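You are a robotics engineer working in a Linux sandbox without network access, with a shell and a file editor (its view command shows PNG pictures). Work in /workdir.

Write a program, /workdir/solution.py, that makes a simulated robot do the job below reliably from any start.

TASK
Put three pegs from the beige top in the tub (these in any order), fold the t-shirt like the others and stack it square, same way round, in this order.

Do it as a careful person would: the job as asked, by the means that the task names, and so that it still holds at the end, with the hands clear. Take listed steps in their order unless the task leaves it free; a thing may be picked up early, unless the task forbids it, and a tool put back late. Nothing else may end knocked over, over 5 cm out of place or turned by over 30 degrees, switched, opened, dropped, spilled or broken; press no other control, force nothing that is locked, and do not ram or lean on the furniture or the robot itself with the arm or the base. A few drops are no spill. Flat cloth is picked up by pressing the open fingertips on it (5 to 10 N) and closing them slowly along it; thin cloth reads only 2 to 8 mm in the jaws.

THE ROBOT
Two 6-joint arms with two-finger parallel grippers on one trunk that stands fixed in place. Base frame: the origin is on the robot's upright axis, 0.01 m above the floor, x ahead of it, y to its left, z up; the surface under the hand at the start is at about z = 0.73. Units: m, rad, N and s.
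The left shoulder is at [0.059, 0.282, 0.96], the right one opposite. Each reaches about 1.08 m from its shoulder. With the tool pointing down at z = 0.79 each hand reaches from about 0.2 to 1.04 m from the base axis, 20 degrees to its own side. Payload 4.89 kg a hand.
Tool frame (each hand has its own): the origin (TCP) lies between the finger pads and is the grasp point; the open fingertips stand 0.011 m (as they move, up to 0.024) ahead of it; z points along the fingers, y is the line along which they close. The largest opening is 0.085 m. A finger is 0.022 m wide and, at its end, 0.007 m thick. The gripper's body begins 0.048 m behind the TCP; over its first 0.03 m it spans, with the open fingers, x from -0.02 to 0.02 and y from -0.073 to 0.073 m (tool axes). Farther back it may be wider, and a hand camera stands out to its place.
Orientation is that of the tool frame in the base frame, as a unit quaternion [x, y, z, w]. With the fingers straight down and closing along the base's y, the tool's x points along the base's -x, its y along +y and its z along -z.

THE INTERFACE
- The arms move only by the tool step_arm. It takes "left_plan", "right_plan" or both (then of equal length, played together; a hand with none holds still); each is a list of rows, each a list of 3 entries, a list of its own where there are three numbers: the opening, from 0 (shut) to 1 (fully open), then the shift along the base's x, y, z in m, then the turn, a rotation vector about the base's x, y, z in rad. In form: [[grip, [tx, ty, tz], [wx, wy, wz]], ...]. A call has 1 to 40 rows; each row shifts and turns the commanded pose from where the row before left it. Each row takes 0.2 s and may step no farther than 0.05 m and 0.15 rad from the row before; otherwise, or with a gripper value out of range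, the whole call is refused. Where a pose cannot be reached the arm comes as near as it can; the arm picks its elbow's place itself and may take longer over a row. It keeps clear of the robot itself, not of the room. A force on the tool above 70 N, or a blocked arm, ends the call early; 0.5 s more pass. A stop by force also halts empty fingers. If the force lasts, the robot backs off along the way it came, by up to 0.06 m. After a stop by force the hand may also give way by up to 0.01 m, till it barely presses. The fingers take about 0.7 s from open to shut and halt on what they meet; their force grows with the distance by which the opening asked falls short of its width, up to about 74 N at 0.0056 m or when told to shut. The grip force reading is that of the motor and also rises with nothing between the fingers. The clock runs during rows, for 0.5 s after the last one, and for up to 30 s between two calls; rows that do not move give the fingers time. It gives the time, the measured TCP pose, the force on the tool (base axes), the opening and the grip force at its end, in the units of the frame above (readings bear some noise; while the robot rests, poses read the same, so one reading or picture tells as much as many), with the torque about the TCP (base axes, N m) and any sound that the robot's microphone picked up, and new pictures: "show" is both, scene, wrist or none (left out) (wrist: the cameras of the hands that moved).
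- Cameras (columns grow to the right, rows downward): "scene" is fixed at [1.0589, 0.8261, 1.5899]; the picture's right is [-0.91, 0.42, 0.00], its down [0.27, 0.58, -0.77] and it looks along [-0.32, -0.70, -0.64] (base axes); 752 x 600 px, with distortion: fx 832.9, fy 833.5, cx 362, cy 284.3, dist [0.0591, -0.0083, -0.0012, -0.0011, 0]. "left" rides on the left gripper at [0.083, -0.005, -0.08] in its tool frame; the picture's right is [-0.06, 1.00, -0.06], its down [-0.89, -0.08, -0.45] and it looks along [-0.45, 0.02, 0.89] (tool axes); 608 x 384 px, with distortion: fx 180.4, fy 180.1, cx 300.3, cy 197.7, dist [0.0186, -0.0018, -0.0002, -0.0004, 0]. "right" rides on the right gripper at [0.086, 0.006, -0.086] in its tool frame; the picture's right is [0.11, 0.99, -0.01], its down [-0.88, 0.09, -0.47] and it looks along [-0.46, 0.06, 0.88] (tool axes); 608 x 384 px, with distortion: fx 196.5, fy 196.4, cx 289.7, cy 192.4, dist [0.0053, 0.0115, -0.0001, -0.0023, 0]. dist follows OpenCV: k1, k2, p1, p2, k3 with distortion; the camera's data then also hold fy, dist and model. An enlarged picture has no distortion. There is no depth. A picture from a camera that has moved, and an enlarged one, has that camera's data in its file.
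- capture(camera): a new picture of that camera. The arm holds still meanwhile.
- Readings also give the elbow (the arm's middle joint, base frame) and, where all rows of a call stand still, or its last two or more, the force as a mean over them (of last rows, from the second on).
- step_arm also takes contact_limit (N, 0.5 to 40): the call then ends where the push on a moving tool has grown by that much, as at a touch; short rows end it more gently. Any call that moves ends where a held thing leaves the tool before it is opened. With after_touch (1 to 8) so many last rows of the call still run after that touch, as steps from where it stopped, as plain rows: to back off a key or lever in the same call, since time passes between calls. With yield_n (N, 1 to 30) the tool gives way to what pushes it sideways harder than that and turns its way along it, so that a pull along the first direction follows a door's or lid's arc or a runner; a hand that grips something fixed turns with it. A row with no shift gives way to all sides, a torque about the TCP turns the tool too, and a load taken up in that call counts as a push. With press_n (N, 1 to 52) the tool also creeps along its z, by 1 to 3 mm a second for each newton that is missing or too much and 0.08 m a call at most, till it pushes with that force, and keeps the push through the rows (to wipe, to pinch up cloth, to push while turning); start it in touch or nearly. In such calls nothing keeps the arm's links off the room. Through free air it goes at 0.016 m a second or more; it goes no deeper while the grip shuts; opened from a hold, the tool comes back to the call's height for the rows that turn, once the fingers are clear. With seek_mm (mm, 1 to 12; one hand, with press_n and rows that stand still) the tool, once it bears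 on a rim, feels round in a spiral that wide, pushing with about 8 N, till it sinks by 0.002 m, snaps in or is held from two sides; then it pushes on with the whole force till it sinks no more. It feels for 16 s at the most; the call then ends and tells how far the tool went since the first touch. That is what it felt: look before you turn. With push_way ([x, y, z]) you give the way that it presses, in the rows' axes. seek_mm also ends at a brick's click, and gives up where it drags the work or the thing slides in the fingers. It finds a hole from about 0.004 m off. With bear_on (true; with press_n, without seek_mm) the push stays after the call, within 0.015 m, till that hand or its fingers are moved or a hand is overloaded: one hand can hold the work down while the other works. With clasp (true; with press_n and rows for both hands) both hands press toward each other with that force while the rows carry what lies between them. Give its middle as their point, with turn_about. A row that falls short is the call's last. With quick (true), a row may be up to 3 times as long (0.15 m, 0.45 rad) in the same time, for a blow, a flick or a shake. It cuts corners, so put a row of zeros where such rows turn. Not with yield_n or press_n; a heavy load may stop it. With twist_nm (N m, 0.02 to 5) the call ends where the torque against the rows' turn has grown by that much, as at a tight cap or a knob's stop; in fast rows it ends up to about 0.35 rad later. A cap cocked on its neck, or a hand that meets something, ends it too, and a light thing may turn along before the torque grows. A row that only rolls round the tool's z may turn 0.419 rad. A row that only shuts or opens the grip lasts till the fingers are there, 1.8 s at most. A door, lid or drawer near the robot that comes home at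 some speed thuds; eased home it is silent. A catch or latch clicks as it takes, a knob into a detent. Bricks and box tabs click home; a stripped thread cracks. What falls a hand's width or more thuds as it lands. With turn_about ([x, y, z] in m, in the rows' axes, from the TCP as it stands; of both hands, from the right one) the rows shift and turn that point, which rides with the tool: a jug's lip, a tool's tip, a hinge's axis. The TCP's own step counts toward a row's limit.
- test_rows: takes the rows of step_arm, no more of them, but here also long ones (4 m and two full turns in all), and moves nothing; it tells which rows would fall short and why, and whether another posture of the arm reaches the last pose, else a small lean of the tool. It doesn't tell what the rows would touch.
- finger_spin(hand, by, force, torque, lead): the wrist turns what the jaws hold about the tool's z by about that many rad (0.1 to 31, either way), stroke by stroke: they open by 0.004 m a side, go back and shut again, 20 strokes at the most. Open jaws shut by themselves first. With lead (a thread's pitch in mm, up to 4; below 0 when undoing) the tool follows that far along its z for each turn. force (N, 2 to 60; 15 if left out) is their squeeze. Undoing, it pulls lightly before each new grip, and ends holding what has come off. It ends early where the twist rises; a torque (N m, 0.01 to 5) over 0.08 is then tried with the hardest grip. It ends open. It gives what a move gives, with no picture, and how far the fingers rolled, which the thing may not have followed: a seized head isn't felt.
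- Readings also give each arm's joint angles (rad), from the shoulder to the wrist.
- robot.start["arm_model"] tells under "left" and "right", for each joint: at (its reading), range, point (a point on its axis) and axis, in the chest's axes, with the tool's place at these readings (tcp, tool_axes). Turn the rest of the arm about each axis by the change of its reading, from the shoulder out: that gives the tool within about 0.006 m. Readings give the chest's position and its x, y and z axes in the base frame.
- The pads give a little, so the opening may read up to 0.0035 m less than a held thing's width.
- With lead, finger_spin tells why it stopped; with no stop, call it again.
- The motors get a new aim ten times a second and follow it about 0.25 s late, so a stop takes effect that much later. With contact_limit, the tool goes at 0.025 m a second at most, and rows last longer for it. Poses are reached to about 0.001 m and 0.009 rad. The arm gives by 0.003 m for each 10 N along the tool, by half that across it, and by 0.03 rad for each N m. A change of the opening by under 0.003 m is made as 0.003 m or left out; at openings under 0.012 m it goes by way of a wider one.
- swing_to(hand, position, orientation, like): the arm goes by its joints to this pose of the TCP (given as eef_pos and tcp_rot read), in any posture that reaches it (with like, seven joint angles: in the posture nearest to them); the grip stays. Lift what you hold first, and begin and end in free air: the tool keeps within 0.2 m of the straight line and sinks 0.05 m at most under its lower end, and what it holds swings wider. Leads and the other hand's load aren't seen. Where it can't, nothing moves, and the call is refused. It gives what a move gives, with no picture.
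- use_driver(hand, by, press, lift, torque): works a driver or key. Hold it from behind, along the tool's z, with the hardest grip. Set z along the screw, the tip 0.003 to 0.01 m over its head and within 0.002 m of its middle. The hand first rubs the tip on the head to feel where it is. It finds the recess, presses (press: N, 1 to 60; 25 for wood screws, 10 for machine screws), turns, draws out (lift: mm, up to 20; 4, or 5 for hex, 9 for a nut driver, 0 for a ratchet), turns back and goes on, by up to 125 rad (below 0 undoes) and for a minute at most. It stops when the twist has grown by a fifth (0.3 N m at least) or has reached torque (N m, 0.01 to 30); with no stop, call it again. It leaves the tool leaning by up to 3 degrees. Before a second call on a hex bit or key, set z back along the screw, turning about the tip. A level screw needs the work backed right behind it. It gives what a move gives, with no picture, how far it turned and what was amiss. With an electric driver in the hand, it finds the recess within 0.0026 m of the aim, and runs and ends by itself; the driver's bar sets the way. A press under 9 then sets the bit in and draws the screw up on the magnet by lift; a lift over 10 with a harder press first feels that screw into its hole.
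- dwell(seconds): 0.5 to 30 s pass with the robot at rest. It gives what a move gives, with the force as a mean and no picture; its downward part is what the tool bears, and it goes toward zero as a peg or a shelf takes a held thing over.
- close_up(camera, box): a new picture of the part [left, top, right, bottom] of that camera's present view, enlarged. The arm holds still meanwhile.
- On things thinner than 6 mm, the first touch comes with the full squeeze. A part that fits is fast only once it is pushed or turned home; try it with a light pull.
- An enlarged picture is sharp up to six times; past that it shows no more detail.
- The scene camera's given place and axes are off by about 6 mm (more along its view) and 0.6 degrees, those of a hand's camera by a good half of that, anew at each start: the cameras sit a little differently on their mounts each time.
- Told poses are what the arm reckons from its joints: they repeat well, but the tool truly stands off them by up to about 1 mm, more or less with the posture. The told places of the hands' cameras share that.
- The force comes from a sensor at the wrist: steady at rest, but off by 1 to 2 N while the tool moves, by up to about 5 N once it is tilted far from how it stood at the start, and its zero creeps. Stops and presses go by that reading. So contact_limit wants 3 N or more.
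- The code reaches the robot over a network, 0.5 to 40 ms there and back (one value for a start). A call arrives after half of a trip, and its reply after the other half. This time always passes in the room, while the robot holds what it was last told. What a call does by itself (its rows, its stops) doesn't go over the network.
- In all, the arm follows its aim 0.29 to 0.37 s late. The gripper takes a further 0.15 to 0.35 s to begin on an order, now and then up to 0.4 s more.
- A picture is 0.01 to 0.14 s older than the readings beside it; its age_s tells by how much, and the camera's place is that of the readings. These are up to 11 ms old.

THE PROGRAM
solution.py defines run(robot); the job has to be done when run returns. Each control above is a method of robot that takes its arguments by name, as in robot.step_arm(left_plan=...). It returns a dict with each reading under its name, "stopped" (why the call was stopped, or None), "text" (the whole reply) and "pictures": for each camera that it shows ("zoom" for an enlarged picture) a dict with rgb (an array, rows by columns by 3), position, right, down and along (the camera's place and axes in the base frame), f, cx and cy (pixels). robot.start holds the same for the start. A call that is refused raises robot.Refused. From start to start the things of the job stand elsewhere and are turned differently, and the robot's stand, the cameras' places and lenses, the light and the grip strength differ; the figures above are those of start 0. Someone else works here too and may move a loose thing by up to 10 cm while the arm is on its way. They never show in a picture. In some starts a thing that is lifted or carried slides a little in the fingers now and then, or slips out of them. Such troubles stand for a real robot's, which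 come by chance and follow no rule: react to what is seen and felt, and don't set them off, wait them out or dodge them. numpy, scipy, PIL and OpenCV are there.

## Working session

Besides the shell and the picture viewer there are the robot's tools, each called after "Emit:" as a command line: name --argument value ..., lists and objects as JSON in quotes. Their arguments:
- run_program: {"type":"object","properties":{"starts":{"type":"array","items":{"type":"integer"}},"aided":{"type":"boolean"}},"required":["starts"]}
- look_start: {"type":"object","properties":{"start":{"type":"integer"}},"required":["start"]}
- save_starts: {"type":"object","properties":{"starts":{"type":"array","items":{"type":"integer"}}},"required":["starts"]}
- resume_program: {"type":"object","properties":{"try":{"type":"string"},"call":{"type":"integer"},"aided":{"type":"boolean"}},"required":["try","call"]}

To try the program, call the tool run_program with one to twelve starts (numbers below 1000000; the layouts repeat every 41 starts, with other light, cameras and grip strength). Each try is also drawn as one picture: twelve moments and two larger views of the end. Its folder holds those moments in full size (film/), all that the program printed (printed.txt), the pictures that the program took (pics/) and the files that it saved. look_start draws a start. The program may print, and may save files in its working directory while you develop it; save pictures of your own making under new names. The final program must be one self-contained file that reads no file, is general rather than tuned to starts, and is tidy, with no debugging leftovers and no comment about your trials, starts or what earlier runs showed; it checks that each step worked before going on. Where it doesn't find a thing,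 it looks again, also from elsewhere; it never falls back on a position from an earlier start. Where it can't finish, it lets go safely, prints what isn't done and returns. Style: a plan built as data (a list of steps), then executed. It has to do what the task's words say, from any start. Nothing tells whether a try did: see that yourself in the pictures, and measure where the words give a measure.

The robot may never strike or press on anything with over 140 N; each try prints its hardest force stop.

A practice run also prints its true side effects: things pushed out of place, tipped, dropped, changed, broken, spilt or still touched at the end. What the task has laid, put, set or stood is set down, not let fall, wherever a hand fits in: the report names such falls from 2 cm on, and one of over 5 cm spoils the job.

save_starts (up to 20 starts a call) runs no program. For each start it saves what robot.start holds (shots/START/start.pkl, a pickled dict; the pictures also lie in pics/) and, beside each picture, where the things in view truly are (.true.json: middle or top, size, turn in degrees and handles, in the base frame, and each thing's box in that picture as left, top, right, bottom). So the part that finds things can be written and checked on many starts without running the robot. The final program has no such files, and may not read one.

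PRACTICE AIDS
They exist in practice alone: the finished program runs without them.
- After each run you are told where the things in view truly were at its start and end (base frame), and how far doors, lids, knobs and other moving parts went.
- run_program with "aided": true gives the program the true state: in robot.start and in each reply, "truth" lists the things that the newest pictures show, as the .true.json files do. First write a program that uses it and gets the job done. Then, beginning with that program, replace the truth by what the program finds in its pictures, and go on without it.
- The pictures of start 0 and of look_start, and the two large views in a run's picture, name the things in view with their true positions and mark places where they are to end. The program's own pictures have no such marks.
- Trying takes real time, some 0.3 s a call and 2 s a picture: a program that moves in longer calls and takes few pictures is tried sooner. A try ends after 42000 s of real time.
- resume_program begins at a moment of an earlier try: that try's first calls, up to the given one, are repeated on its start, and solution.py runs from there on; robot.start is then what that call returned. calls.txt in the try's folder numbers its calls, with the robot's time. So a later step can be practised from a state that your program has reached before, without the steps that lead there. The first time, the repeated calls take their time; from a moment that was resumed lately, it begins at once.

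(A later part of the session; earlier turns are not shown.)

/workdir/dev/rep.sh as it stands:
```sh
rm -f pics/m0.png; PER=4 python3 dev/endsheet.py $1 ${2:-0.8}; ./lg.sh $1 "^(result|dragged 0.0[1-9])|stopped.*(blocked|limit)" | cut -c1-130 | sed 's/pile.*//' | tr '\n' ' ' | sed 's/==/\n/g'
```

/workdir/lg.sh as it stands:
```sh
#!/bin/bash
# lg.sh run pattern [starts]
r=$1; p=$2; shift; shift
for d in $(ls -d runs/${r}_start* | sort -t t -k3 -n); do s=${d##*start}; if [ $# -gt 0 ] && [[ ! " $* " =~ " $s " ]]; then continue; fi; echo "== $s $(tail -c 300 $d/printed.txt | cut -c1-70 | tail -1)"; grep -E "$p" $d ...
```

```bash
cd /workdir && bash dev/rep.sh 063 0.8; grep -c SHORT runs/06[23]_*/log.txt | grep -v ":0"
```

```text
 125 The shirt is stacked, its edges within 10 mm of the  dragged 0.0323 result [0.183 0.142] [ 4. 10.  4. -1.] -0.05  
 130 The shirt is stacked, its edges within 6 mm of the  result [0.171 0.151] [ 6. -2.  5.  3.] 0.0  
 132 The shirt is stacked, its edges within 7 mm of the  result [0.17  0.146] [ 7. -3.  5. -1.] -0.06  
 136 The shirt is stacked, its edges within 11 mm of the  dragged 0.0222 result [0.182 0.145] [ 2. 11.  3. -6.] 0.0  
 137 The shirt is stacked, its edges within 14 mm of the  result [0.185 0.149] [-0. 14.  1. -1.] -0.02  
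 138 Stopped: the shirt does not lie square on the  result [0.148 0.156] [ 69. -81.  26.   3.] -0.13  
 139 The shirt is stacked, its edges within 5 mm of the  result [0.172 0.156] [ 3. -0.  5.  5.] 0.04  
 140 Stopped: the shirt does not lie square on the  result [0.172 0.145] [ 52. -51.   4.  -3.] -0.09  
 141 The shirt is stacked, its edges within 18 mm of the  result [0.187 0.149] [ 6. 18.  7.  1.] -0.05  
 142 The shirt is stacked, its edges within 24 mm of the  result [0.192 0.134] [ 0. 24. -9. -0.] -0.02  
 170 The shirt is stacked, its edges within 7 mm of the  result [0.175 0.144] [ 7.  2. -0. -1.] -0.01  
 179 The shirt is stacked, its edges within 6 mm of the  result [0.172 0.154] [ 6. -2.  6.  1.] 0.01  
```

View /workdir/pics/m0.png

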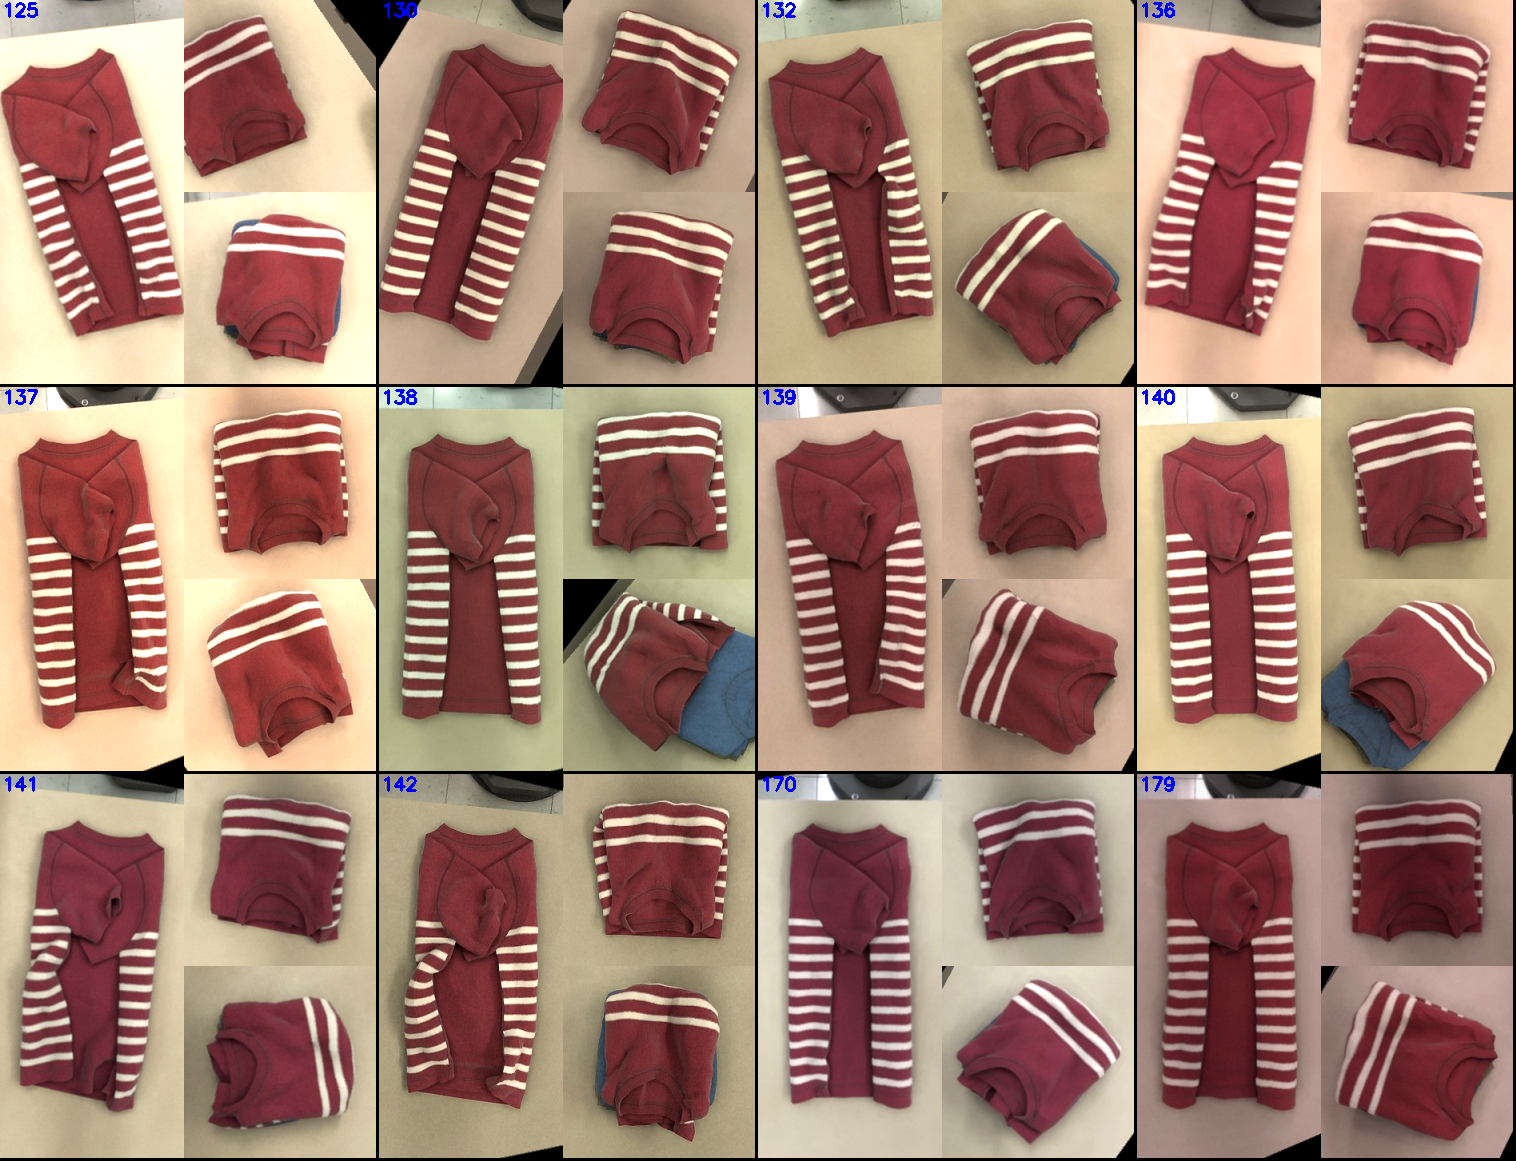

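```bash
cd /workdir && ls runs | tail -20 && cat src/d_job.py
```

```text
062_start128
062_start129
062_start131
062_start133
062_start134
062_start135
062_start95
062_start99
063_start125
063_start130
063_start132
063_start136
063_start137
063_start138
063_start139
063_start140
063_start141
063_start142
063_start170
063_start179


# ---------------------------------------------------------------- the job

PEGS = 3
TUB_HEIGHT = 0.03
PILE_HEIGHT = 0.036
HEM_GRIP = HALF_BODY - 0.02     # each hand holds the hem this far from its middle
CUFF_GRIP = 0.118               # a cuff is taken this far down the shirt, near its top corner
OPEN_CUFF = 0.193               # an open sleeve reaches at least this far from the middle
SLIDE_OFF = 0.035               # opened fingers slide this far to leave the hem
OVERHANG = 0.046                # the folded shirt is slid this far over the table's edge


class Job:
    """What is known of the table and the things on it, and the steps of the work."""

    def __init__(self, robot):
        self.arms = Arms(robot)
        self.z = 0.74           # the table's height, until it has been felt
        self.table = None       # origin on the near edge, u across the table
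        self.shirt_at = None    # the middle of the shirt while it lies face up
        self.tub = None
        self.pile = None
        self.lie = None         # how the shirt lies: origin at its collar or fold, u to its hem
        self.packet = None      # the folded shirt

    # ------------------------------------------------------------ looking

    def travel(self, hand, pose, gap=None):
        self.arms.travel(hand, pose, self.z + 0.09, gap)

    def view(self, hand, points, height, zoom=True):
        """A top view of the region round the points, taken from where the hand is."""
        z, centre = self.z + height, (points.min(0) + points.max(0)) / 2
        picture = self.arms.picture(hand, points if zoom else None, z)
        half = np.ptp(points, axis=0).max() / 2 + 0.1
        return TopView(picture, self.arms.mounts[hand], centre, z, half, table=self.table)

    def look(self, points, height=0.003, zoom=True, **wishes):
        """The same, taken from above the points."""
        hand, pose = self.arms.viewpoint(points, self.z + height, **wishes)
        self.travel(hand, pose)
        return self.view(hand, points, height, zoom)

    def find(self, thing, points, height=0.003, **wishes):
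        """Looks till a thing shows whole: first where it is expected, then round about."""
        middle = points.mean(0)
        elsewhere = [Frame(middle, 0).box(-0.2, 0.2, y - 0.25, y + 0.25) for y in (0, 0.2, -0.2)]
        for attempt in range(6):
            view = self.look(points, height, zoom=attempt == 0, **wishes)
            blob = getattr(view, thing)()
            if view.whole(blob):
                return view, blob
            wishes = {"hands": wishes.get("hands", HANDS)}
            if blob is not None:
                points = bounding_box(view.xy[blob], 0.0).corners(0.05)
            elif elsewhere:
                points = elsewhere.pop(0)
        raise Trouble(f"the {thing} cannot be seen")

    def find_tub(self, near, **wishes):
        region = Frame(near, self.table.yaw).box(-0.1, 0.1, -0.1, 0.1)
        view, blob = self.find("tub", region, TUB_HEIGHT, **wishes)
        self.tub = fit_box(view.outline(blob), self.tub.frame.yaw if self.tub else self.table.yaw)
        return view

    def find_pile(self, near):
        region = Frame(near, self.table.yaw).box(-0.14, 0.14, -0.14, 0.14)
        self.pile = fit_pile(*self.find("pile", region, PILE_HEIGHT - 0.006, hands=("right",)))

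    def find_edge(self, guess, depth, turns, above):
        region = guess.box(-depth, 0.02, -0.22, 0.22)
        for rise in (0.26, 0.34, 0.42):
            view = self.look(region, 0, zoom=False, above=above, lowest=rise)
            edge = find_table_edge(view, guess, depth, turns)
            if edge:
                return edge
        raise Trouble("the table's edge cannot be seen")

    def survey(self):
        """Finds the table's edges and height, trues the cameras and finds tub and pile."""
        ahead = Frame((0.83, self.arms.pose("right")[1] + 0.08), 0)
        view, blob = self.find("shirt", ahead.box(-0.26, 0.24, -0.3, 0.3))
        self.shirt_at = view.xy[blob].mean(0)
        hem = Frame((view.xy[blob][:, 0].min(), self.shirt_at[1]), 0)
        turns = np.radians(np.arange(-25, 25.1, 0.5))
        self.table = self.find_edge(hem.moved(0.06), 0.2, turns, hem.at(0.04, 0))
        self.feel_table()
        for hand in HANDS:
            self.true_camera(hand)
        self.table = self.find_edge(self.table.moved(0.04), 0.1, turns / 5, self.table.at(0.04, 0))
        by_wall = self.table.moved(0.25, -0.42, np.pi / 2)
        self.arms.fence = self.find_edge(by_wall, 0.3, [0], self.table.at(0.2, -0.2))
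        note("fence", self.table.local(self.arms.fence.origin))
        self.find_pile(self.shirt_at - 0.32 * self.table.v)
        self.find_tub(self.shirt_at + 0.29 * self.table.v)

    def feel_table(self):
        """Touches a bare spot to learn the table's height."""
        view = self.look(self.table.box(0, 0.2, 0, 0.36), zoom=False)
        room = ndimage.distance_transform_edt(view.bare()) * view.cell
        detour = np.linalg.norm(view.xy - self.table.at(0.05, 0.2), axis=-1)
        spot = view.peak(np.minimum(room, 0.045) - 0.1 * detour)
        hand, (pose,) = handiest(lambda hand: [make_pose(spot, self.z + 0.035, 0)])
        self.travel(hand, pose, gap=0.0)
        if not self.arms.move(hand, shifted(pose, z=-0.07), speed=0.02, contact_limit=4):
            raise Trouble("the table was not felt")
        self.z = self.arms.pose(hand)[2] - 0.001

    def true_camera(self, hand):
        """Looks at one place from four sides to learn how the camera really sits."""
        centre = self.table.at(0.1, 0.08 if hand == "left" else -0.02)
        region = Frame(centre, self.table.yaw).box(-0.07, 0.07, -0.11, 0.11)
        pictures = []
        for yaw, lowest in ((-1.6, 0.24), (-0.5, 0.38), (0.5, 0.2), (1.6, 0.3)):
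            self.travel(*self.arms.viewpoint(region, self.z, (hand,), yaws=[yaw * SIDE[hand]], lowest=lowest))
            pictures.append(self.arms.raw_picture(hand))
        self.arms.mounts[hand].calibrate(pictures, centre, self.z + 0.005, self.table)

    # ------------------------------------------------------------ pegs

    def stow_pegs(self):
        """Lays pegs side by side in the tub till all three show in it."""
        laid = 0
        for _ in range(10):
            inside = find_springs(self.find_tub(self.tub.frame.origin), self.tub)
            note("springs", len(inside), "laid", laid)
            if min(laid, len(inside)) >= PEGS:
                return
            peg = self.loose_peg()
            if peg is None:
                break
            hand = min(HANDS, key=lambda hand: max(length(place - shoulder(hand)[:2])
                                                   for place in (peg.origin, self.tub.frame.origin)))
            taken = self.tub.frame.local(inside)[:, 0]
            slot = max((0.021, 0.0, -0.021), key=lambda u: np.abs(taken - u).min(initial=0.014))
            if self.take_peg(hand, peg) and self.lay_peg(hand, slot):
                laid += 1
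        if peg or max(laid, len(inside)) < PEGS:
            raise Trouble("not all three pegs are in the tub")

    def loose_peg(self):
        """Looks the table over, beginning at the tub, till a peg shows."""
        beside = self.table.moved(0, self.table.local(self.tub.frame.origin)[1])
        for u, v in ((0.1, -0.08), (0.1, 0.08), (0.28, -0.14), (0.3, 0.08), (0.1, -0.28), (0.3, -0.32)):
            view = self.look(beside.moved(u, v).box(-0.11, 0.11, -0.13, 0.13), 0.008)
            pegs = [peg for peg in find_pegs(view, self.tub) if beside.local(peg.origin)[1] < 0.22]
            if pegs:
                return max(pegs, key=lambda peg: length(peg.origin - self.tub.frame.origin))
        return None

    def peg_pose(self, hand, xy, height, yaw):
        yaw = nearest_turn(yaw, -SIDE[hand] * 0.9)
        pose = leaned(hand, make_pose(xy, self.z + 0.06, yaw), heading(yaw), most=0.3)
        pose[2] = self.z + height + FINGER / 2 * np.sin(length(pose[4:]))
        return leaned(hand, pose)

    def take_peg(self, hand, peg):
        """Looks again from close above, then takes the peg; tells whether it is held."""
        for _ in range(3):
            over = leaned(hand, shifted(self.peg_pose(hand, peg.origin, 0, peg.yaw), z=0.09))
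            self.travel(hand, over, gap=0.026)
            bars = find_pegs(self.view(hand, peg.box(-0.06, 0.06, -0.08, 0.08), 0.008), self.tub)
            if not bars:
                return False
            expected = peg.origin
            peg = min(bars, key=lambda bar: length(bar.origin - expected))
            if length(peg.origin - expected) < 0.008:
                break
        if self.jaw_room(peg) < 0.009 and self.jaw_room(peg.moved(0, 0, np.pi / 2)) > OPEN / 2:
            self.draw_peg_clear(hand, peg)
            return False
        grasp = self.peg_pose(hand, peg.origin, 0.003, peg.yaw)
        self.shut_on_peg(hand, grasp, np.clip(2 * self.jaw_room(peg) - 0.006, 0.019, 0.026), 0.007)
        self.arms.move(hand, leaned(hand, shifted(grasp, z=0.042)), speed=0.12)
        return self.holds_peg(hand)

    def jaw_room(self, frame):
        """How far a finger may open along a frame's v before it would land on the tub's rim."""
        u, v = np.abs(frame.local(self.tub.border())).T
        return np.min(v, where=u < FINGER / 2 + 0.002, initial=0.1) - 0.011

    def shut_on_peg(self, hand, grasp, gap, shut):
        self.arms.move(hand, shifted(grasp, z=0.038), gap=gap)
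        self.arms.move(hand, grasp, speed=0.025, contact_limit=6)
        if self.arms.pose(hand)[2] < grasp[2] + 0.005:
            self.arms.set_jaws([hand], shut)

    def draw_peg_clear(self, hand, peg):
        """Takes a peg that lies close along the tub by its ends and draws it away."""
        grasp = self.peg_pose(hand, peg.origin, -0.003, peg.yaw + np.pi / 2)
        self.shut_on_peg(hand, grasp, OPEN, 0.064)
        away = -0.022 * np.sign(peg.local(self.tub.frame.origin)[1]) * peg.v
        self.arms.move(hand, shifted(self.arms.pose(hand), away, 0.001), speed=0.05)
        self.let_go([hand], gap=OPEN)

    def holds_peg(self, hand):
        return 0.0075 < self.arms.gap(hand) < 0.02 and self.arms.squeeze(hand) > 3

    def lay_peg(self, hand, slot):
        """Carries the peg low over the rim and, if the tub is still there, sets it on its floor."""
        for _ in range(4):
            tub = self.tub
            rest = self.peg_pose(hand, tub.frame.at(slot, 0), 0.008, tub.frame.yaw + np.pi / 2)
            over = leaned(hand, shifted(rest, z=0.037))
            self.arms.move(hand, over)
            if not self.holds_peg(hand):
                return False
            view = self.view(hand, tub.corners(0.04), TUB_HEIGHT, zoom=False)
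            yellow = view.morph(view.yellow, cv2.MORPH_OPEN, 0.012)
            within = view.area(yellow & view.inside(tub.corners()))
            astray = view.area(yellow & ~view.inside(tub.corners(0.008)))
            note("yellow", within, astray)
            if within > 0.001 and astray < 0.1 * within:
                self.arms.move(hand, rest, speed=0.025, contact_limit=4)
                if self.arms.pose(hand)[2] < rest[2] + 0.015:
                    self.arms.set_jaws([hand], 0.019)
                    self.arms.move(hand, over, speed=0.12)
                    return True
                self.arms.move(hand, over, speed=0.12)
            self.find_tub(tub.frame.origin, hands=(hand,))
        raise Trouble("a peg could not be set in the tub")

    # ------------------------------------------------------------ handling cloth

    def pinch_pose(self, hand, xy, closing, near_yaw=0.0, dip=0.0):
        """Fingertips on the cloth, the jaws closing along a way; dip lowers the hind finger."""
        yaw = nearest_turn(bearing(closing) + np.pi / 2, near_yaw)
        pose = make_pose(xy, self.z + 0.004, yaw, dip * closing)
        pose = leaned(hand, pose, heading(yaw), span=EASY_STRETCH)
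        return leaned(hand, shifted(pose, z=FINGER / 2 * np.sin(length(pose[4:]))), most=1.0)

    def pinch(self, poses, gap, toward):
        """Scoops up an edge of the cloth with each hand at its pose; tells whether all hold some."""
        empty = list(poses)
        if len(poses) == 1:
            self.travel(empty[0], shifted(poses[empty[0]], z=0.025), gap=gap)
        else:
            for hand in HANDS:
                self.arms.park(hand, self.z + 0.09)
            self.arms.follow({hand: [leaned(hand, shifted(poses[hand], z=0.08))] for hand in HANDS}, gap=gap)
        for force in (6, 8, 10):
            self.arms.follow({hand: [shifted(poses[hand], z=0.006)] for hand in empty})
            self.arms.press_and_shut(empty, force, toward)
            empty = [hand for hand in empty if not self.holds_cloth(hand)]
            if not empty:
                return True
            gap += 0.006
            self.arms.follow({hand: [shifted(pose, z=0.025) for pose in (self.arms.pose(hand), poses[hand])]
                              for hand in empty})
            self.arms.set_jaws(empty, gap)
        self.let_go(list(poses))
        return False

    def holds_cloth(self, *hands):
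        return all(0.001 < self.arms.gap(hand) < 0.015 and self.arms.squeeze(hand) > 0.6 for hand in hands)

    def let_go(self, hands, slide=None, height=0.005, gap=0.018):
        """Opens the jaws and rises; a slide at some height off the cloth's edge uncurls that edge."""
        self.arms.set_jaws(hands, gap)
        paths = {}
        for hand in hands:
            off = self.arms.pose(hand)
            if slide is not None:
                off = skimming(leaned(hand, shifted(off, slide)), gap, self.z + height)
            paths[hand] = [off, leaned(hand, shifted(off, z=0.06), most=1.0)]
        self.arms.follow(paths, speed=0.12)

    def slide(self, spot, height, shift):
        """Slides the shirt over the table under the open fingertips."""
        lie = self.lie
        hand, ends = handiest(lambda hand: [self.pinch_pose(hand, xy, lie.v) for xy in (spot, spot + shift)])
        lean = max((pose[4:] for pose in ends), key=length)
        over = make_pose(spot, self.z + height, nearest_turn(lie.yaw, 0), lean)
        self.travel(hand, over, gap=0.07)
        self.arms.move(hand, shifted(over, z=-height - 0.01), speed=0.025, contact_limit=3)
        end = shifted(self.arms.pose(hand), shift)
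        self.arms.move(hand, end, leaned(hand, shifted(end, z=0.06)), speed=0.07)
        self.lie = Frame(lie.origin + shift, lie.yaw)

    def comb(self, *ends):
        """Draws the fingertips along just above the flat shirt, which rolls open a flap lying on it."""
        ends = self.lie.world(ends)
        upright = [make_pose(xy, self.z, nearest_turn(bearing(ends[1] - ends[0]), 0)) for xy in ends]
< truncated lines 307-437 >
...e, spans(edge * [1, side], [0.11, 0.135])[:, 1])
                if (spans(edge * [1, side], [0.11, 0.135])[:, 1] > [OPEN_CUFF, OPEN_CUFF - 0.015]).all():
                    break
                before = self.lie
                self.comb_cuff(side, 0.1, reach)
                edge = self.look_at_back()
                dragged = side * before.local(self.lie.at(0.11, 0))[1]
                note("dragged", dragged)
                if dragged > 0.015:
                    edge = self.settle()
                    break

    # ------------------------------------------------------------ folding

    def outline(self, half_width):
        """The outline of the shirt at its full length, in the frame it lies in."""
        view, blob = self.find("shirt", self.lie.box(-0.03, 0.39, -half_width, half_width), 0.008,
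                               above=self.lie.at(0.16, 0), lowest=0.3)
        edge = self.lie.local(view.outline(blob))
        hem = edge[edge[:, 0] > 0.3, 1]
        if not hem.min(initial=0) < 0 < hem.max(initial=0):
            raise Trouble("the shirt no longer lies straight")
        return edge

    def fold_sides(self):
        """Turns in whatever lies beyond the fold lines, and looks after each move."""
        edge = self.outline(CUFF_TOP[1] + 0.03)
        for side, part in product((1, -1), (self.sleeve_fold, self.hem_fold)):
            for attempt in range(4):
                fold = part(side, edge * [1, side])
                if fold is None:
                    break
                if attempt == 3:
                    raise Trouble("the sides do not stay folded")
                self.turn_in(side, *fold)
                edge = self.outline(np.abs(edge[:, 1]).max() + 0.03)
                note("strip", part.__name__, np.round(1000 * spans(edge, (0.04, 0.11, 0.18, 0.26, 0.33))).astype(int).tolist())
        self.lie = fit_folded(self.lie.world(edge), self.lie.yaw).near_end()

    def sleeve_fold(self, side, points):
        """Where and how deeply to take a sleeve that is still out, where to lay it, and how high to go."""
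        upper = points[points[:, 0] < 0.19]
        cuff = spans(points, [CUFF_GRIP])[0, 1]
        u, v = (CUFF_GRIP, cuff) if cuff > 0.115 else upper[upper[:, 1].argmax()]
        if v < 0.11:
            return None
        v = min(v, self.room(self.lie, side, u - 0.025, u + 0.025) - 0.033)
        line = self.pile.width / 2 + (0.01 if side > 0 else 0.007)
        slack = np.interp(v, (0.14, 0.19), (0.0, 0.012))
        bite = np.clip(v - HALF_BODY, 0.014, 0.026)
        return (u, v), bite, (u, 2 * line - v + bite + slack), max(v - bite - 0.078, 0.045)

    def hem_fold(self, _side, points):
        """The same for a corner of the hem that has not come along with its sleeve."""
        u = points[points[:, 1] > 0, 0].max() - 0.025
        lower = points[(points[:, 0] > 0.27) & (points[:, 0] < u)]
        edge = lower[(lower @ [0.3, 1]).argmax()]
        if edge[1] < 0.103:
            return None
        return edge, 0.024, (u, self.pile.width - HALF_BODY + 0.024), 0.04

    def turn_in(self, side, edge, bite, goal, rise):
        """Scoops up the cloth at a point of its edge and lays it over toward the middle."""
        lie, gap = self.lie, bite + 0.01
        inward = -side * lie.v
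        spot = lie.at(edge[0], side * (edge[1] - bite + gap / 2))
        end = make_pose(lie.at(goal[0], side * goal[1]), self.z + 0.03, lie.yaw, -0.8 * inward)
        hand, (grasp, _) = handiest(lambda hand: [self.pinch_pose(hand, spot, inward, dip=0.05), end])
        note("turn_in", hand, np.round(lie.local(lie.origin + grasp[4:]), 2), np.round(lie.local(lie.origin + leaned(hand, end)[4:]), 2))
        if not self.pinch({hand: grasp}, gap, inward):
            return
        held = self.arms.pose(hand)
        arc = [shifted(held + (end - held) * (1 - cos) / 2, 0.17 * rise * sin * inward, rise * sin)
               for cos, sin in heading(np.linspace(0, np.pi, 9)[1:]).T]
        self.arms.move(hand, *[leaned(hand, pose) for pose in arc], speed=0.14)
        self.let_go([hand], 0.045 * inward, 0.012)

    def shoulder_pose(self, hand, grip, frame, u, height, lean=0.0):
        """A grip is how far down the shirt and how far aside the hand holds its shoulder."""
        deeper, v = grip
        pose = make_pose(frame.at(u + (deeper if lean >= 0 else -deeper), v), self.z + height,
                         frame.yaw - SIDE[hand] * np.pi / 2, lean * frame.u - 0.08 * SIDE[hand] * frame.v)
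        return leaned(hand, leaned(hand, pose, frame.v, most=0.3 + abs(lean)), frame.u)

    def carry_shoulders(self, grips, frame, stations):
        """Takes both shoulders through stations (u, height, lean); tells whether they are still held."""
        self.arms.follow({hand: [self.shoulder_pose(hand, grip, frame, *station) for station in stations]
                          for hand, grip in grips.items()}, speed=0.12)
        return self.holds_cloth(*HANDS)

    def take_shoulders(self):
        """Takes the strip by the corners beside its collar and gives each hand's grip."""
        for _ in range(4):
            points = self.lie.world(self.outline(0.12))
            lie = self.lie = fit_folded(points, self.lie.yaw).near_end()
            margin = self.table.local(lie.origin)[0]
            if margin < 0.008:
                self.slide(lie.at(0.24, 0), 0.03, (0.03 - margin) * lie.u)
                continue
            edge = lie.local(points)
            asides = spans(edge, [0.045])[0, ::-1] + [-0.014, 0.014]
            slants = np.clip(spans(edge[:, ::-1], asides)[:, 0] - 0.009, 0, 0.03)
            grips = dict(zip(HANDS, zip(slants, asides)))
            note("grips", grips)
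            poses = {hand: self.shoulder_pose(hand, grips[hand], lie, 0.016, 0.006, 0.06) for hand in HANDS}
            if self.pinch(poses, 0.044, lie.u):
                if self.carry_shoulders(grips, lie, [(0.025, 0.02)]):
                    return grips
                self.let_go(HANDS, -0.02 * lie.u)
        raise Trouble("the shoulders were not caught")

    def fold_half(self):
        """Lays the shoulders over on the hem, by a low way that keeps the sleeves from swinging open."""
        grips = self.take_shoulders()
        taut = (grips["left"][1] - grips["right"][1]) / 2 + 0.002
        grips = {hand: (grips[hand][0], SIDE[hand] * taut) for hand in HANDS}
        hem = self.lie.moved(0.25 - self.table.local(self.lie.origin)[0])
        if not self.carry_shoulders(grips, hem, [(-0.315, 0.03), (-0.255, 0.11), (-0.2, 0.14)]):
            raise Trouble("a shoulder slipped from the fingers")
        hem = self.find_hem(hem)
        self.carry_shoulders(grips, hem, [(-0.125, 0.12, -0.1), (-0.07, 0.078, -0.3), (-0.03, 0.035, -0.4)])
        self.let_go(HANDS, 0.05 * hem.u, 0.016, gap=0.025)
        self.lie = hem.moved(-0.16)
        self.packet = self.look_at_packet()
        if np.abs(np.subtract(self.packet[1:], self.pile[1:])).max() > 0.04:
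            raise Trouble("the shirt has not folded to the size of the others")

    def find_hem(self, expected):
        """The middle of the strip's hem; each hand's camera sees the corner on its side."""
        corners = []
        for hand in HANDS:
            view = self.view(hand, expected.box(-0.08, 0.04, -0.1, 0.1), 0.008, zoom=False)
            blob = view.shirt()
            if blob is None:
                return expected
            points = expected.local(view.outline(blob)) * [1, SIDE[hand]]
            end = spans(points[:, ::-1], [0.04])[0, 1]
            corners.append((end, SIDE[hand] * spans(points, [end - 0.03])[0, 1]))
        note("hem", corners)
        u, v = np.clip(np.mean(corners, 0), -0.025, 0.025)
        return expected.moved(u, v, v / 0.2)

    def look_at_packet(self):
        region = self.lie.box(-0.03, 0.21, -0.12, 0.12)
        view, blob = self.find("shirt", region, 0.016, hands=("right",), lowest=0.3)
        packet = fit_folded(view.outline(blob), self.lie.yaw)
        self.lie = packet.near_end()
        note("packet", packet[1:], self.table.local(self.lie.origin), self.lie.yaw - self.table.yaw)
        return packet

    # ------------------------------------------------------------ stacking

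    def stacking_ways(self, overhang, skew, pitch, steep):
        """Poses to take the packet by its fold, lift it over the pile, lay it down and leave it.

        The hand is turned by skew against the packet.  It points below the level by pitch
        as it takes hold and by steep as it lets go.  The packet hangs from the fingers, so
        it is lowered beyond the pile's collar end and laid back over the pile in an arc.
        """
        def at(frame, u, height, nose_down, back=0.0):
            level = make_pose((0, 0), 0, frame.yaw + skew - np.pi / 2, np.pi / 2 * heading(frame.yaw + skew))
            turned = pose_of(np.zeros(3), Rotation.from_rotvec([*(nose_down * frame.v), 0]) * attitude(level))
            place = frame.at(u, 0.015 * np.sin(skew)) - back * heading(frame.yaw + skew * np.cos(nose_down))
            return make_pose(place, self.z + height, nearest_turn(turned[3], level[3], 2 * np.pi), turned[4:])

        lie, pile, top = self.lie, self.pile.frame, PILE_HEIGHT
        bite = min(overhang - 0.003 - FINGER / 2 * abs(np.sin(skew)), 0.055)
        end = bite - self.packet.length / 2 - 0.002
        take = [at(lie, bite, 0.12, pitch, bite + 0.02),
                at(lie, bite, 0.014, pitch, bite + 0.02),
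                at(lie, bite, 0.014, pitch)]
        lift = [at(lie, bite + 0.02, 0.075, pitch),
                at(lie, bite + 0.05, top + 0.19, pitch),
                at(pile, 0.115, top + 0.19, steep - 0.22)]
        lay = [at(pile, 0.115, top + 0.12, steep - 0.19),
               at(pile, 0.06, top + 0.102, steep - 0.15),
               at(pile, 0.01, top + 0.078, steep - 0.1),
               at(pile, end + 0.02, top + 0.046, steep),
               at(pile, end, top + 0.022, steep)]
        leave = [at(pile, end, top + 0.03, steep),
                 at(pile, end, top + 0.033, steep + 0.15, bite + 0.022),
                 at(pile, end, top + 0.1, steep + 0.15, bite + 0.022),
                 at(pile, end, top + 0.15, max(steep + 0.1, 1.2), bite)]
        return take, lift, lay, leave

    def choose_ways(self, overhang):
        """The straightest and most level ways of stacking that the arm can follow."""
        choices = product(np.arange(-3, 3) * 0.15, (0.12, 0.27, 0.42), (0.44, 0.8, 1.1, 1.3, 1.5, 1.65, 1.8))
        for choice in sorted(choices, key=lambda choice: np.abs(choice) @ [1, 1.1, 0.7]):
            ways = self.stacking_ways(overhang, *choice)
            if self.arms.can_follow("right", [pose for way in ways for pose in way]):
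                note("choice", choice, overhang)
                return ways
        raise Trouble("the arm cannot bring the shirt to the pile")

    def take_packet(self):
        """Slides the fold out over the table's edge and takes it by its faces; gives the ways on."""
        for _ in range(4):
            overhang = -self.table.local(self.lie.origin)[0]
            if overhang < 0.025:
                self.slide(self.lie.at(0.08, 0), 0.045, (overhang - OVERHANG) * self.lie.u)
            seen = self.look_at_packet()
            self.lie = seen.frame.moved(seen.length / 2 - max(seen.length, self.packet.length - 0.006))
            overhang = -self.table.local(self.lie.origin)[0]
            if overhang < 0.025:
                continue
            take, *ways_on = self.choose_ways(overhang)
            self.arms.move("right", *take[:2], gap=OPEN)
            self.arms.move("right", take[2], speed=0.06)
            self.arms.set_jaws(["right"], 0)
            if self.holds_cloth("right"):
                return ways_on
            self.arms.set_jaws(["right"], OPEN)
            self.arms.move("right", take[1], take[0])
        raise Trouble("the folded shirt was not caught")

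    def stack(self):
        self.find_pile(self.pile.frame.origin)
        lift, lay, leave = self.take_packet()
        self.arms.move("right", *lift, speed=0.14)
        if not self.holds_cloth("right"):
            raise Trouble("the folded shirt slipped from the fingers")
        self.arms.move("right", *lay, speed=0.08)
        self.arms.move("right", leave[0], speed=0.008, gap=0.05)
        self.arms.move("right", *leave[1:], speed=0.08)

    def check_stack(self):
        """Compares the edges of the laid shirt with those of the pile."""
        pile = self.pile
        view, blob = self.find("shirt", pile.corners(0.04), PILE_HEIGHT + 0.018, hands=("right",), lowest=0.3)
        edge = pile.frame.local(view.outline(blob))
        beyond = np.array([-edge.min(0), edge.max(0)]) - [pile.length / 2, pile.width / 2]
        note("result", np.round(fit_folded(edge, 0)[1:], 3), np.round(1000 * beyond.T.ravel()), round(fit_folded(edge, 0).frame.yaw, 2), "pile", np.round(pile[1:], 3))
        if np.abs(beyond).max() > 0.025:
            raise Trouble("the shirt does not lie square on the pile")
        print(f"The shirt is stacked, its edges within {1000 * np.abs(beyond).max():.0f} mm of the pile's.")

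    def stand_clear(self):
        """Sets down on the table whatever is still held and takes the hands away."""
        arms = self.arms
        held = {hand: arms.pose(hand) for hand in HANDS
                if arms.asked_gap[hand] + 0.001 < arms.gap(hand) < 0.02 and arms.squeeze(hand) > 1}
        if held and self.table:
            shift = max(0.0, *(0.2 - self.table.local(pose[:2])[0] for pose in held.values())) * self.table.u
            ways = {hand: [leaned(hand, shifted(pose, shift, drop)) for drop in (0, self.z + 0.008 - pose[2])]
                    for hand, pose in held.items()}
            arms.follow(ways, contact_limit=5)
            self.let_go(list(held), gap=0.025)
        for hand in HANDS:
            arms.park(hand, self.z + 0.15)


PLAN = [
    ("look the table over", Job.survey),
    ("put the three pegs in the tub", Job.stow_pegs),
    ("open out the shirt's hem", Job.open_hem),
    ("open out its cuffs", Job.open_cuffs),
    ("turn the shirt face down", Job.turn_over),
    ("lay it clear for folding", Job.settle),
    ("spread its sleeves", Job.spread_sleeves),
    ("fold its sides in", Job.fold_sides),
    ("fold the collar over to the hem", Job.fold_half),
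    ("stack the shirt on the pile", Job.stack),
    ("make sure that it lies square", Job.check_stack),
]


def run(robot):
    job = Job(robot)
    for index, (_, step) in enumerate(PLAN):
        try:
            step(job)
        except (Trouble, ValueError, robot.Refused) as trouble:
            print(f"Stopped: {trouble}. Not done: {'; '.join(name for name, _ in PLAN[index:])}.")
            break
    try:
        job.stand_clear()
    except (Trouble, robot.Refused) as trouble:
        print(f"The hands could not be taken clear: {trouble}.")
```

```bash
cd /workdir && for s in 138 140; do echo == $s; tail -40 runs/063_start$s/log.txt 2>/dev/null || ls runs/063_start$s; done
```

```text
== 138
[130] fold_half/take_shoulders/outline/find/look t=247.1 w=725 | r [0.8418, -0.2003, 1.0842] F[-0.3, 0.2, -0.3] g0.0176 0.0 
   view v131_fold_half right [ 0.83  -0.138  1.185]
grips {'left': ((0.0035), (0.0627)), 'right': ((0.0038), (-0.0633))}
[132] fold_half/take_shoulders/pinch t=251.5 w=729 | r [0.4993, -0.4001, 1.0831] F[0.8, -0.2, 0.4] g0.0176 0.1 
[133] fold_half/take_shoulders/pinch t=255.2 w=732 | l [0.6883, -0.0761, 0.845] F[0.1, 0.5, -0.7] g0.0444 0.1 | r [0.69, -0.205, 0.8447] F[-0.3, 0.0, 0.1] g0.0436 0.0 
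[134] fold_half/take_shoulders/pinch t=256.4 w=737 | l [0.6902, -0.075, 0.7707] F[-0.3, 0.5, 0.0] g0.0444 0.1 | r [0.6906, -0.2055, 0.7705] F[0.4, 0.1, 0.2] g0.0436 0.0 
[135] fold_half/take_shoulders/pinch t=260.7 w=816 | l [0.7109, -0.076, 0.764] F[-1.8, -0.6, 5.8] g0.0032 52.9 | r [0.7114, -0.2051, 0.7644] F[-1.0, 0.4, 4.8] g0.0056 6.0 
[136] fold_half/take_shoulders/carry_shoulders t=262.2 w=845 | l [0.7, -0.0746, 0.775] F[0.4, 0.0, -1.3] g0.0032 53.0 | r [0.701, -0.2057, 0.7762] F[0.0, 0.9, -0.6] g0.0032 52.7 
[137] fold_half/carry_shoulders t=265.7 w=908 | l [0.686, -0.0729, 0.8989] F[-0.4, -0.4, -0.4] g0.0032 52.9 | r [0.6872, -0.2071, 0.8984] F[-0.6, 0.6, -0.1] g0.0032 52.9 
   view v138_fold_half left [0.681 0.014 0.976]
   view v139_fold_half right [ 0.692 -0.295  0.978]
hem [((-0.0051), (0.1007)), ((0.0164), (-0.0644))]
[140] fold_half/carry_shoulders t=268.7 w=963 | l [0.8537, -0.0466, 0.7885] F[-1.2, -0.4, -0.1] g0.0032 53.1 | r [0.8693, -0.1994, 0.7892] F[-1.9, 1.9, -0.4] g0.0028 52.5 
[141] fold_half/let_go t=270.2 w=986 | l [0.8538, -0.0465, 0.7885] F[-1.2, 0.6, -0.2] g0.0252 0.1 | r [0.8692, -0.1997, 0.7897] F[-1.8, 1.0, 0.0] g0.0252 0.1 
[142] fold_half/let_go t=272.1 w=1005 | l [0.9, -0.0392, 0.8392] F[-0.8, 1.6, -0.8] g0.0252 0.1 | r [0.9154, -0.1963, 0.8391] F[-1.2, 1.3, -0.5] g0.0248 0.0 
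[143] fold_half/look_at_packet/find/look t=276.1 w=1009 | l [0.4995, 0.4589, 1.083] F[0.4, -0.1, -0.6] g0.0252 0.1 
[144] fold_half/look_at_packet/find/look t=282.2 w=1013 | r [0.8301, -0.1874, 1.0927] F[0.5, 0.4, -0.8] g0.0252 0.1 
   view v145_fold_half right [ 0.819 -0.126  1.193]
packet ((0.1685), (0.1616)) [0.1022 0.0259] 0.0312
[146] stack/find_pile/find/look t=288.1 w=1018 | r [0.8895, -0.4325, 1.1497] F[0.8, 0.1, -0.3] g0.0252 0.1 
   view v147_stack right [ 0.867 -0.495  1.248]
[148] stack/take_packet/slide t=292.0 w=1022 | r [0.8153, -0.1246, 0.8031] F[0.1, -0.1, 0.3] g0.0704 0.0 
[149] stack/take_packet/slide t=294.7 w=1054 | r [0.8156, -0.1265, 0.7635] F[0.5, -0.2, 2.1] g0.0708 0.7 stopped in row 11 (right hand): the force on the tool changed by as much as was asked; the commanded pose now lies on the row's line, as far along as 
[150] stack/take_packet/slide t=298.6 w=1113 | r [0.6669, -0.1308, 0.8232] F[0.1, 0.4, -0.5] g0.0704 0.0 
[151] stack/take_packet/look_at_packet/find/look t=300.8 w=1115 | r [0.737, -0.1157, 1.0929] F[-0.4, 0.2, 0.2] g0.0704 0.0 
   view v152_stack right [ 0.674 -0.127  1.194]
packet ((0.1677), (0.1622)) [-0.0440  0.0239] 0.0055
choice ((0.0), 0.12, 1.5) 0.0440
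[154] stack/take_packet t=306.9 w=1120 | r [0.5465, -0.1302, 0.7519] F[1.3, -0.1, -0.7] g0.0852 0.0 
[155] stack/take_packet t=308.8 w=1122 | r [0.607, -0.1292, 0.7526] F[0.9, -0.2, -0.7] g0.0852 0.1 
[156] stack/take_packet t=310.9 w=1147 | r [0.607, -0.129, 0.7526] F[1.0, -0.3, -0.8] g0.0048 52.6 
[157] stack t=317.0 w=1278 | r [0.9096, -0.3929, 0.9849] F[0.2, 1.0, -0.5] g0.0048 52.2 
[158] stack t=321.2 w=1397 | r [0.8484, -0.5365, 0.8167] F[1.3, 1.0, 0.4] g0.0048 53.0 
[159] stack t=323.1 w=1437 | r [0.8488, -0.5365, 0.8241] F[0.3, 0.3, -0.6] g0.0504 0.0 
[160] stack t=326.4 w=1487 | r [0.8341, -0.5723, 0.9449] F[-0.3, 0.2, 0.1] g0.0504 0.1 
[161] check_stack/find/look t=330.2 w=1490 | r [0.8709, -0.5678, 1.21] F[0.9, 0.2, -0.9] g0.0504 0.1 
   view v162_check_stack right [ 0.868 -0.492  1.302]
result [0.148 0.156] [ 69. -81.  26.   3.] -0.13 pile [0.17  0.153]
[163] stand_clear t=335.8 w=1495 | r [0.4997, -0.3999, 1.0832] F[0.7, -0.4, -0.5] g0.0504 0.1 
z 0.7358 table (array([ 0.6330 , -0.1530]), -0.0052) pile (array([ 0.8670, -0.4933 ]), 1.1696, ((0.1699), (0.1533))) err {'left': array([ 1. , -1.1, -4.2,  2. ,  0.1,  4.3]), 'right': array([ 0.6, -1.3, -2.5, -0.2,  1.2,  0. ])}
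== 140
[125] fold_half/take_shoulders/outline/find/look t=224.4 w=659 | r [0.8475, -0.1871, 1.0033] F[-0.1, 0.3, 1.0] g0.0178 0.1 
   view v126_fold_half right [ 0.844 -0.116  1.088]
grips {'left': ((0.0), (0.0620)), 'right': ((0.0058), (-0.0644))}
[127] fold_half/take_shoulders/pinch t=228.7 w=663 | r [0.5004, -0.3995, 1.0818] F[0.0, 0.8, 0.0] g0.0178 0.0 
[128] fold_half/take_shoulders/pinch t=233.0 w=666 | l [0.6917, -0.0609, 0.8527] F[0.5, 0.6, -0.5] g0.0437 0.2 | r [0.7041, -0.192, 0.8531] F[-0.1, 0.4, 0.1] g0.0441 0.2 
[129] fold_half/take_shoulders/pinch t=234.2 w=671 | l [0.6921, -0.0609, 0.7785] F[0.4, 0.9, 0.3] g0.0437 0.1 | r [0.7038, -0.1895, 0.778] F[0.1, 0.2, 0.6] g0.0441 0.2 
[130] fold_half/take_shoulders/pinch t=238.4 w=740 | l [0.7134, -0.061, 0.7722] F[-1.1, 0.3, 6.4] g0.0049 6.4 | r [0.7255, -0.1889, 0.7717] F[-1.5, 1.0, 6.8] g0.0038 7.7 
[131] fold_half/take_shoulders/carry_shoulders t=240.7 w=778 | l [0.7024, -0.0592, 0.7836] F[0.6, 0.3, -0.2] g0.0028 61.8 | r [0.7151, -0.1895, 0.7832] F[0.1, 0.8, 0.5] g0.0038 6.5 
[132] fold_half/carry_shoulders t=244.0 w=833 | l [0.7045, -0.0574, 0.9065] F[0.1, -0.7, -0.8] g0.0028 61.7 | r [0.7173, -0.1915, 0.9067] F[-0.7, 1.8, 0.4] g0.0038 6.6 
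   view v133_fold_half left [0.706 0.03  0.983]
   view v134_fold_half right [ 0.714 -0.274  0.981]
hem [((-0.0036), (0.0941)), ((0.0174), (-0.0534))]
[135] fold_half/carry_shoulders t=246.9 w=887 | l [0.8785, -0.021, 0.7975] F[0.0, -0.4, 0.5] g0.0028 61.6 | r [0.8941, -0.1749, 0.7976] F[-0.6, 1.9, 0.7] g0.0035 6.5 
[136] fold_half/let_go t=248.7 w=916 | l [0.8782, -0.0208, 0.7974] F[-0.2, 1.0, 0.7] g0.0248 0.2 | r [0.8939, -0.1747, 0.7985] F[-0.8, 0.8, 0.8] g0.0248 0.1 
[137] fold_half/let_go t=250.6 w=936 | l [0.9242, -0.0109, 0.8467] F[0.1, 1.0, 0.0] g0.0248 0.0 | r [0.9386, -0.1685, 0.8446] F[-0.6, 0.1, 0.2] g0.0248 0.1 
[138] fold_half/look_at_packet/find/look t=255.3 w=940 | l [0.5006, 0.4604, 1.0838] F[0.5, -0.1, 0.4] g0.0248 0.1 
[139] fold_half/look_at_packet/find/look t=261.5 w=944 | r [0.8539, -0.1751, 1.0105] F[0.3, 0.4, -0.1] g0.0248 0.1 
   view v140_fold_half right [ 0.85  -0.104  1.096]
packet ((0.1691), (0.1540)) [0.1027 0.0128 ] 0.0819
[141] stack/find_pile/find/look t=267.5 w=950 | r [0.8738, -0.3826, 1.1328] F[0.5, 0.5, 0.8] g0.0248 0.0 
   view v142_stack right [ 0.894 -0.451  1.218]
[143] stack/take_packet/slide t=271.6 w=953 | r [0.8398, -0.1007, 0.8126] F[-0.4, 0.9, 0.7] g0.0703 0.0 
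[144] stack/take_packet/slide t=274.4 w=986 | r [0.8399, -0.1009, 0.7701] F[0.0, 0.7, 3.0] g0.0703 0.5 stopped in row 12 (right hand): the force on the tool changed by as much as was asked; the commanded pose now lies on the row's line, as far along as 
[145] stack/take_packet/slide t=278.2 w=1043 | r [0.6925, -0.1198, 0.8294] F[-0.3, 0.6, -0.2] g0.0703 0.1 
[146] stack/take_packet/look_at_packet/find/look t=279.9 w=1044 | r [0.7713, -0.1075, 0.9745] F[0.0, 1.0, -0.2] g0.0703 0.1 
   view v147_stack right [ 0.701 -0.113  1.06 ]
packet ((0.1710), (0.1534)) [-0.0433  0.0026] 0.0758
choice ((0.0), 0.12, 0.44) 0.0433
[149] stack/take_packet t=285.6 w=1049 | r [0.5728, -0.1318, 0.7609] F[2.2, -0.3, 5.4] g0.0851 0.1 
[150] stack/take_packet t=287.2 w=1050 | r [0.6314, -0.126, 0.7609] F[2.2, -0.3, 4.4] g0.0851 0.1 
[151] stack/take_packet t=289.2 w=1071 | r [0.6313, -0.126, 0.7609] F[2.4, -0.6, 4.4] g0.0056 61.9 
[152] stack t=295.2 w=1207 | r [0.9669, -0.5141, 0.9753] F[2.7, 1.6, 3.8] g0.0053 61.2 
[153] stack t=299.7 w=1348 | r [0.851, -0.4031, 0.812] F[3.2, 1.2, 3.5] g0.0053 61.6 
[154] stack t=301.3 w=1384 | r [0.8521, -0.4024, 0.8195] F[3.0, 1.4, 3.0] g0.0497 0.2 
[155] stack t=304.7 w=1443 | r [0.8312, -0.3844, 0.9508] F[0.7, 0.7, 0.7] g0.0497 0.0 
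[156] check_stack/find/look t=306.4 w=1448 | r [0.8717, -0.5148, 1.0826] F[0.2, 0.9, 0.6] g0.0497 0.0 
   view v157_check_stack right [ 0.903 -0.453  1.169]
result [0.172 0.145] [ 52. -51.   4.  -3.] -0.09 pile [0.169 0.152]
[158] stand_clear t=311.6 w=1453 | r [0.5001, -0.4005, 1.083] F[0.5, 0.5, 0.9] g0.0497 0.1 
z 0.7439 table (array([ 0.6580, -0.1280]), 0.0453) pile (array([ 0.8996, -0.4498]), -0.7686, ((0.1686), (0.1520))) err {'left': array([ 0.5,  1.5, -3.2,  1.1,  7.7, -1.9]), 'right': array([ 5.4,  1.3,  0. ,  2.8,  7.5, 11.6])}
```

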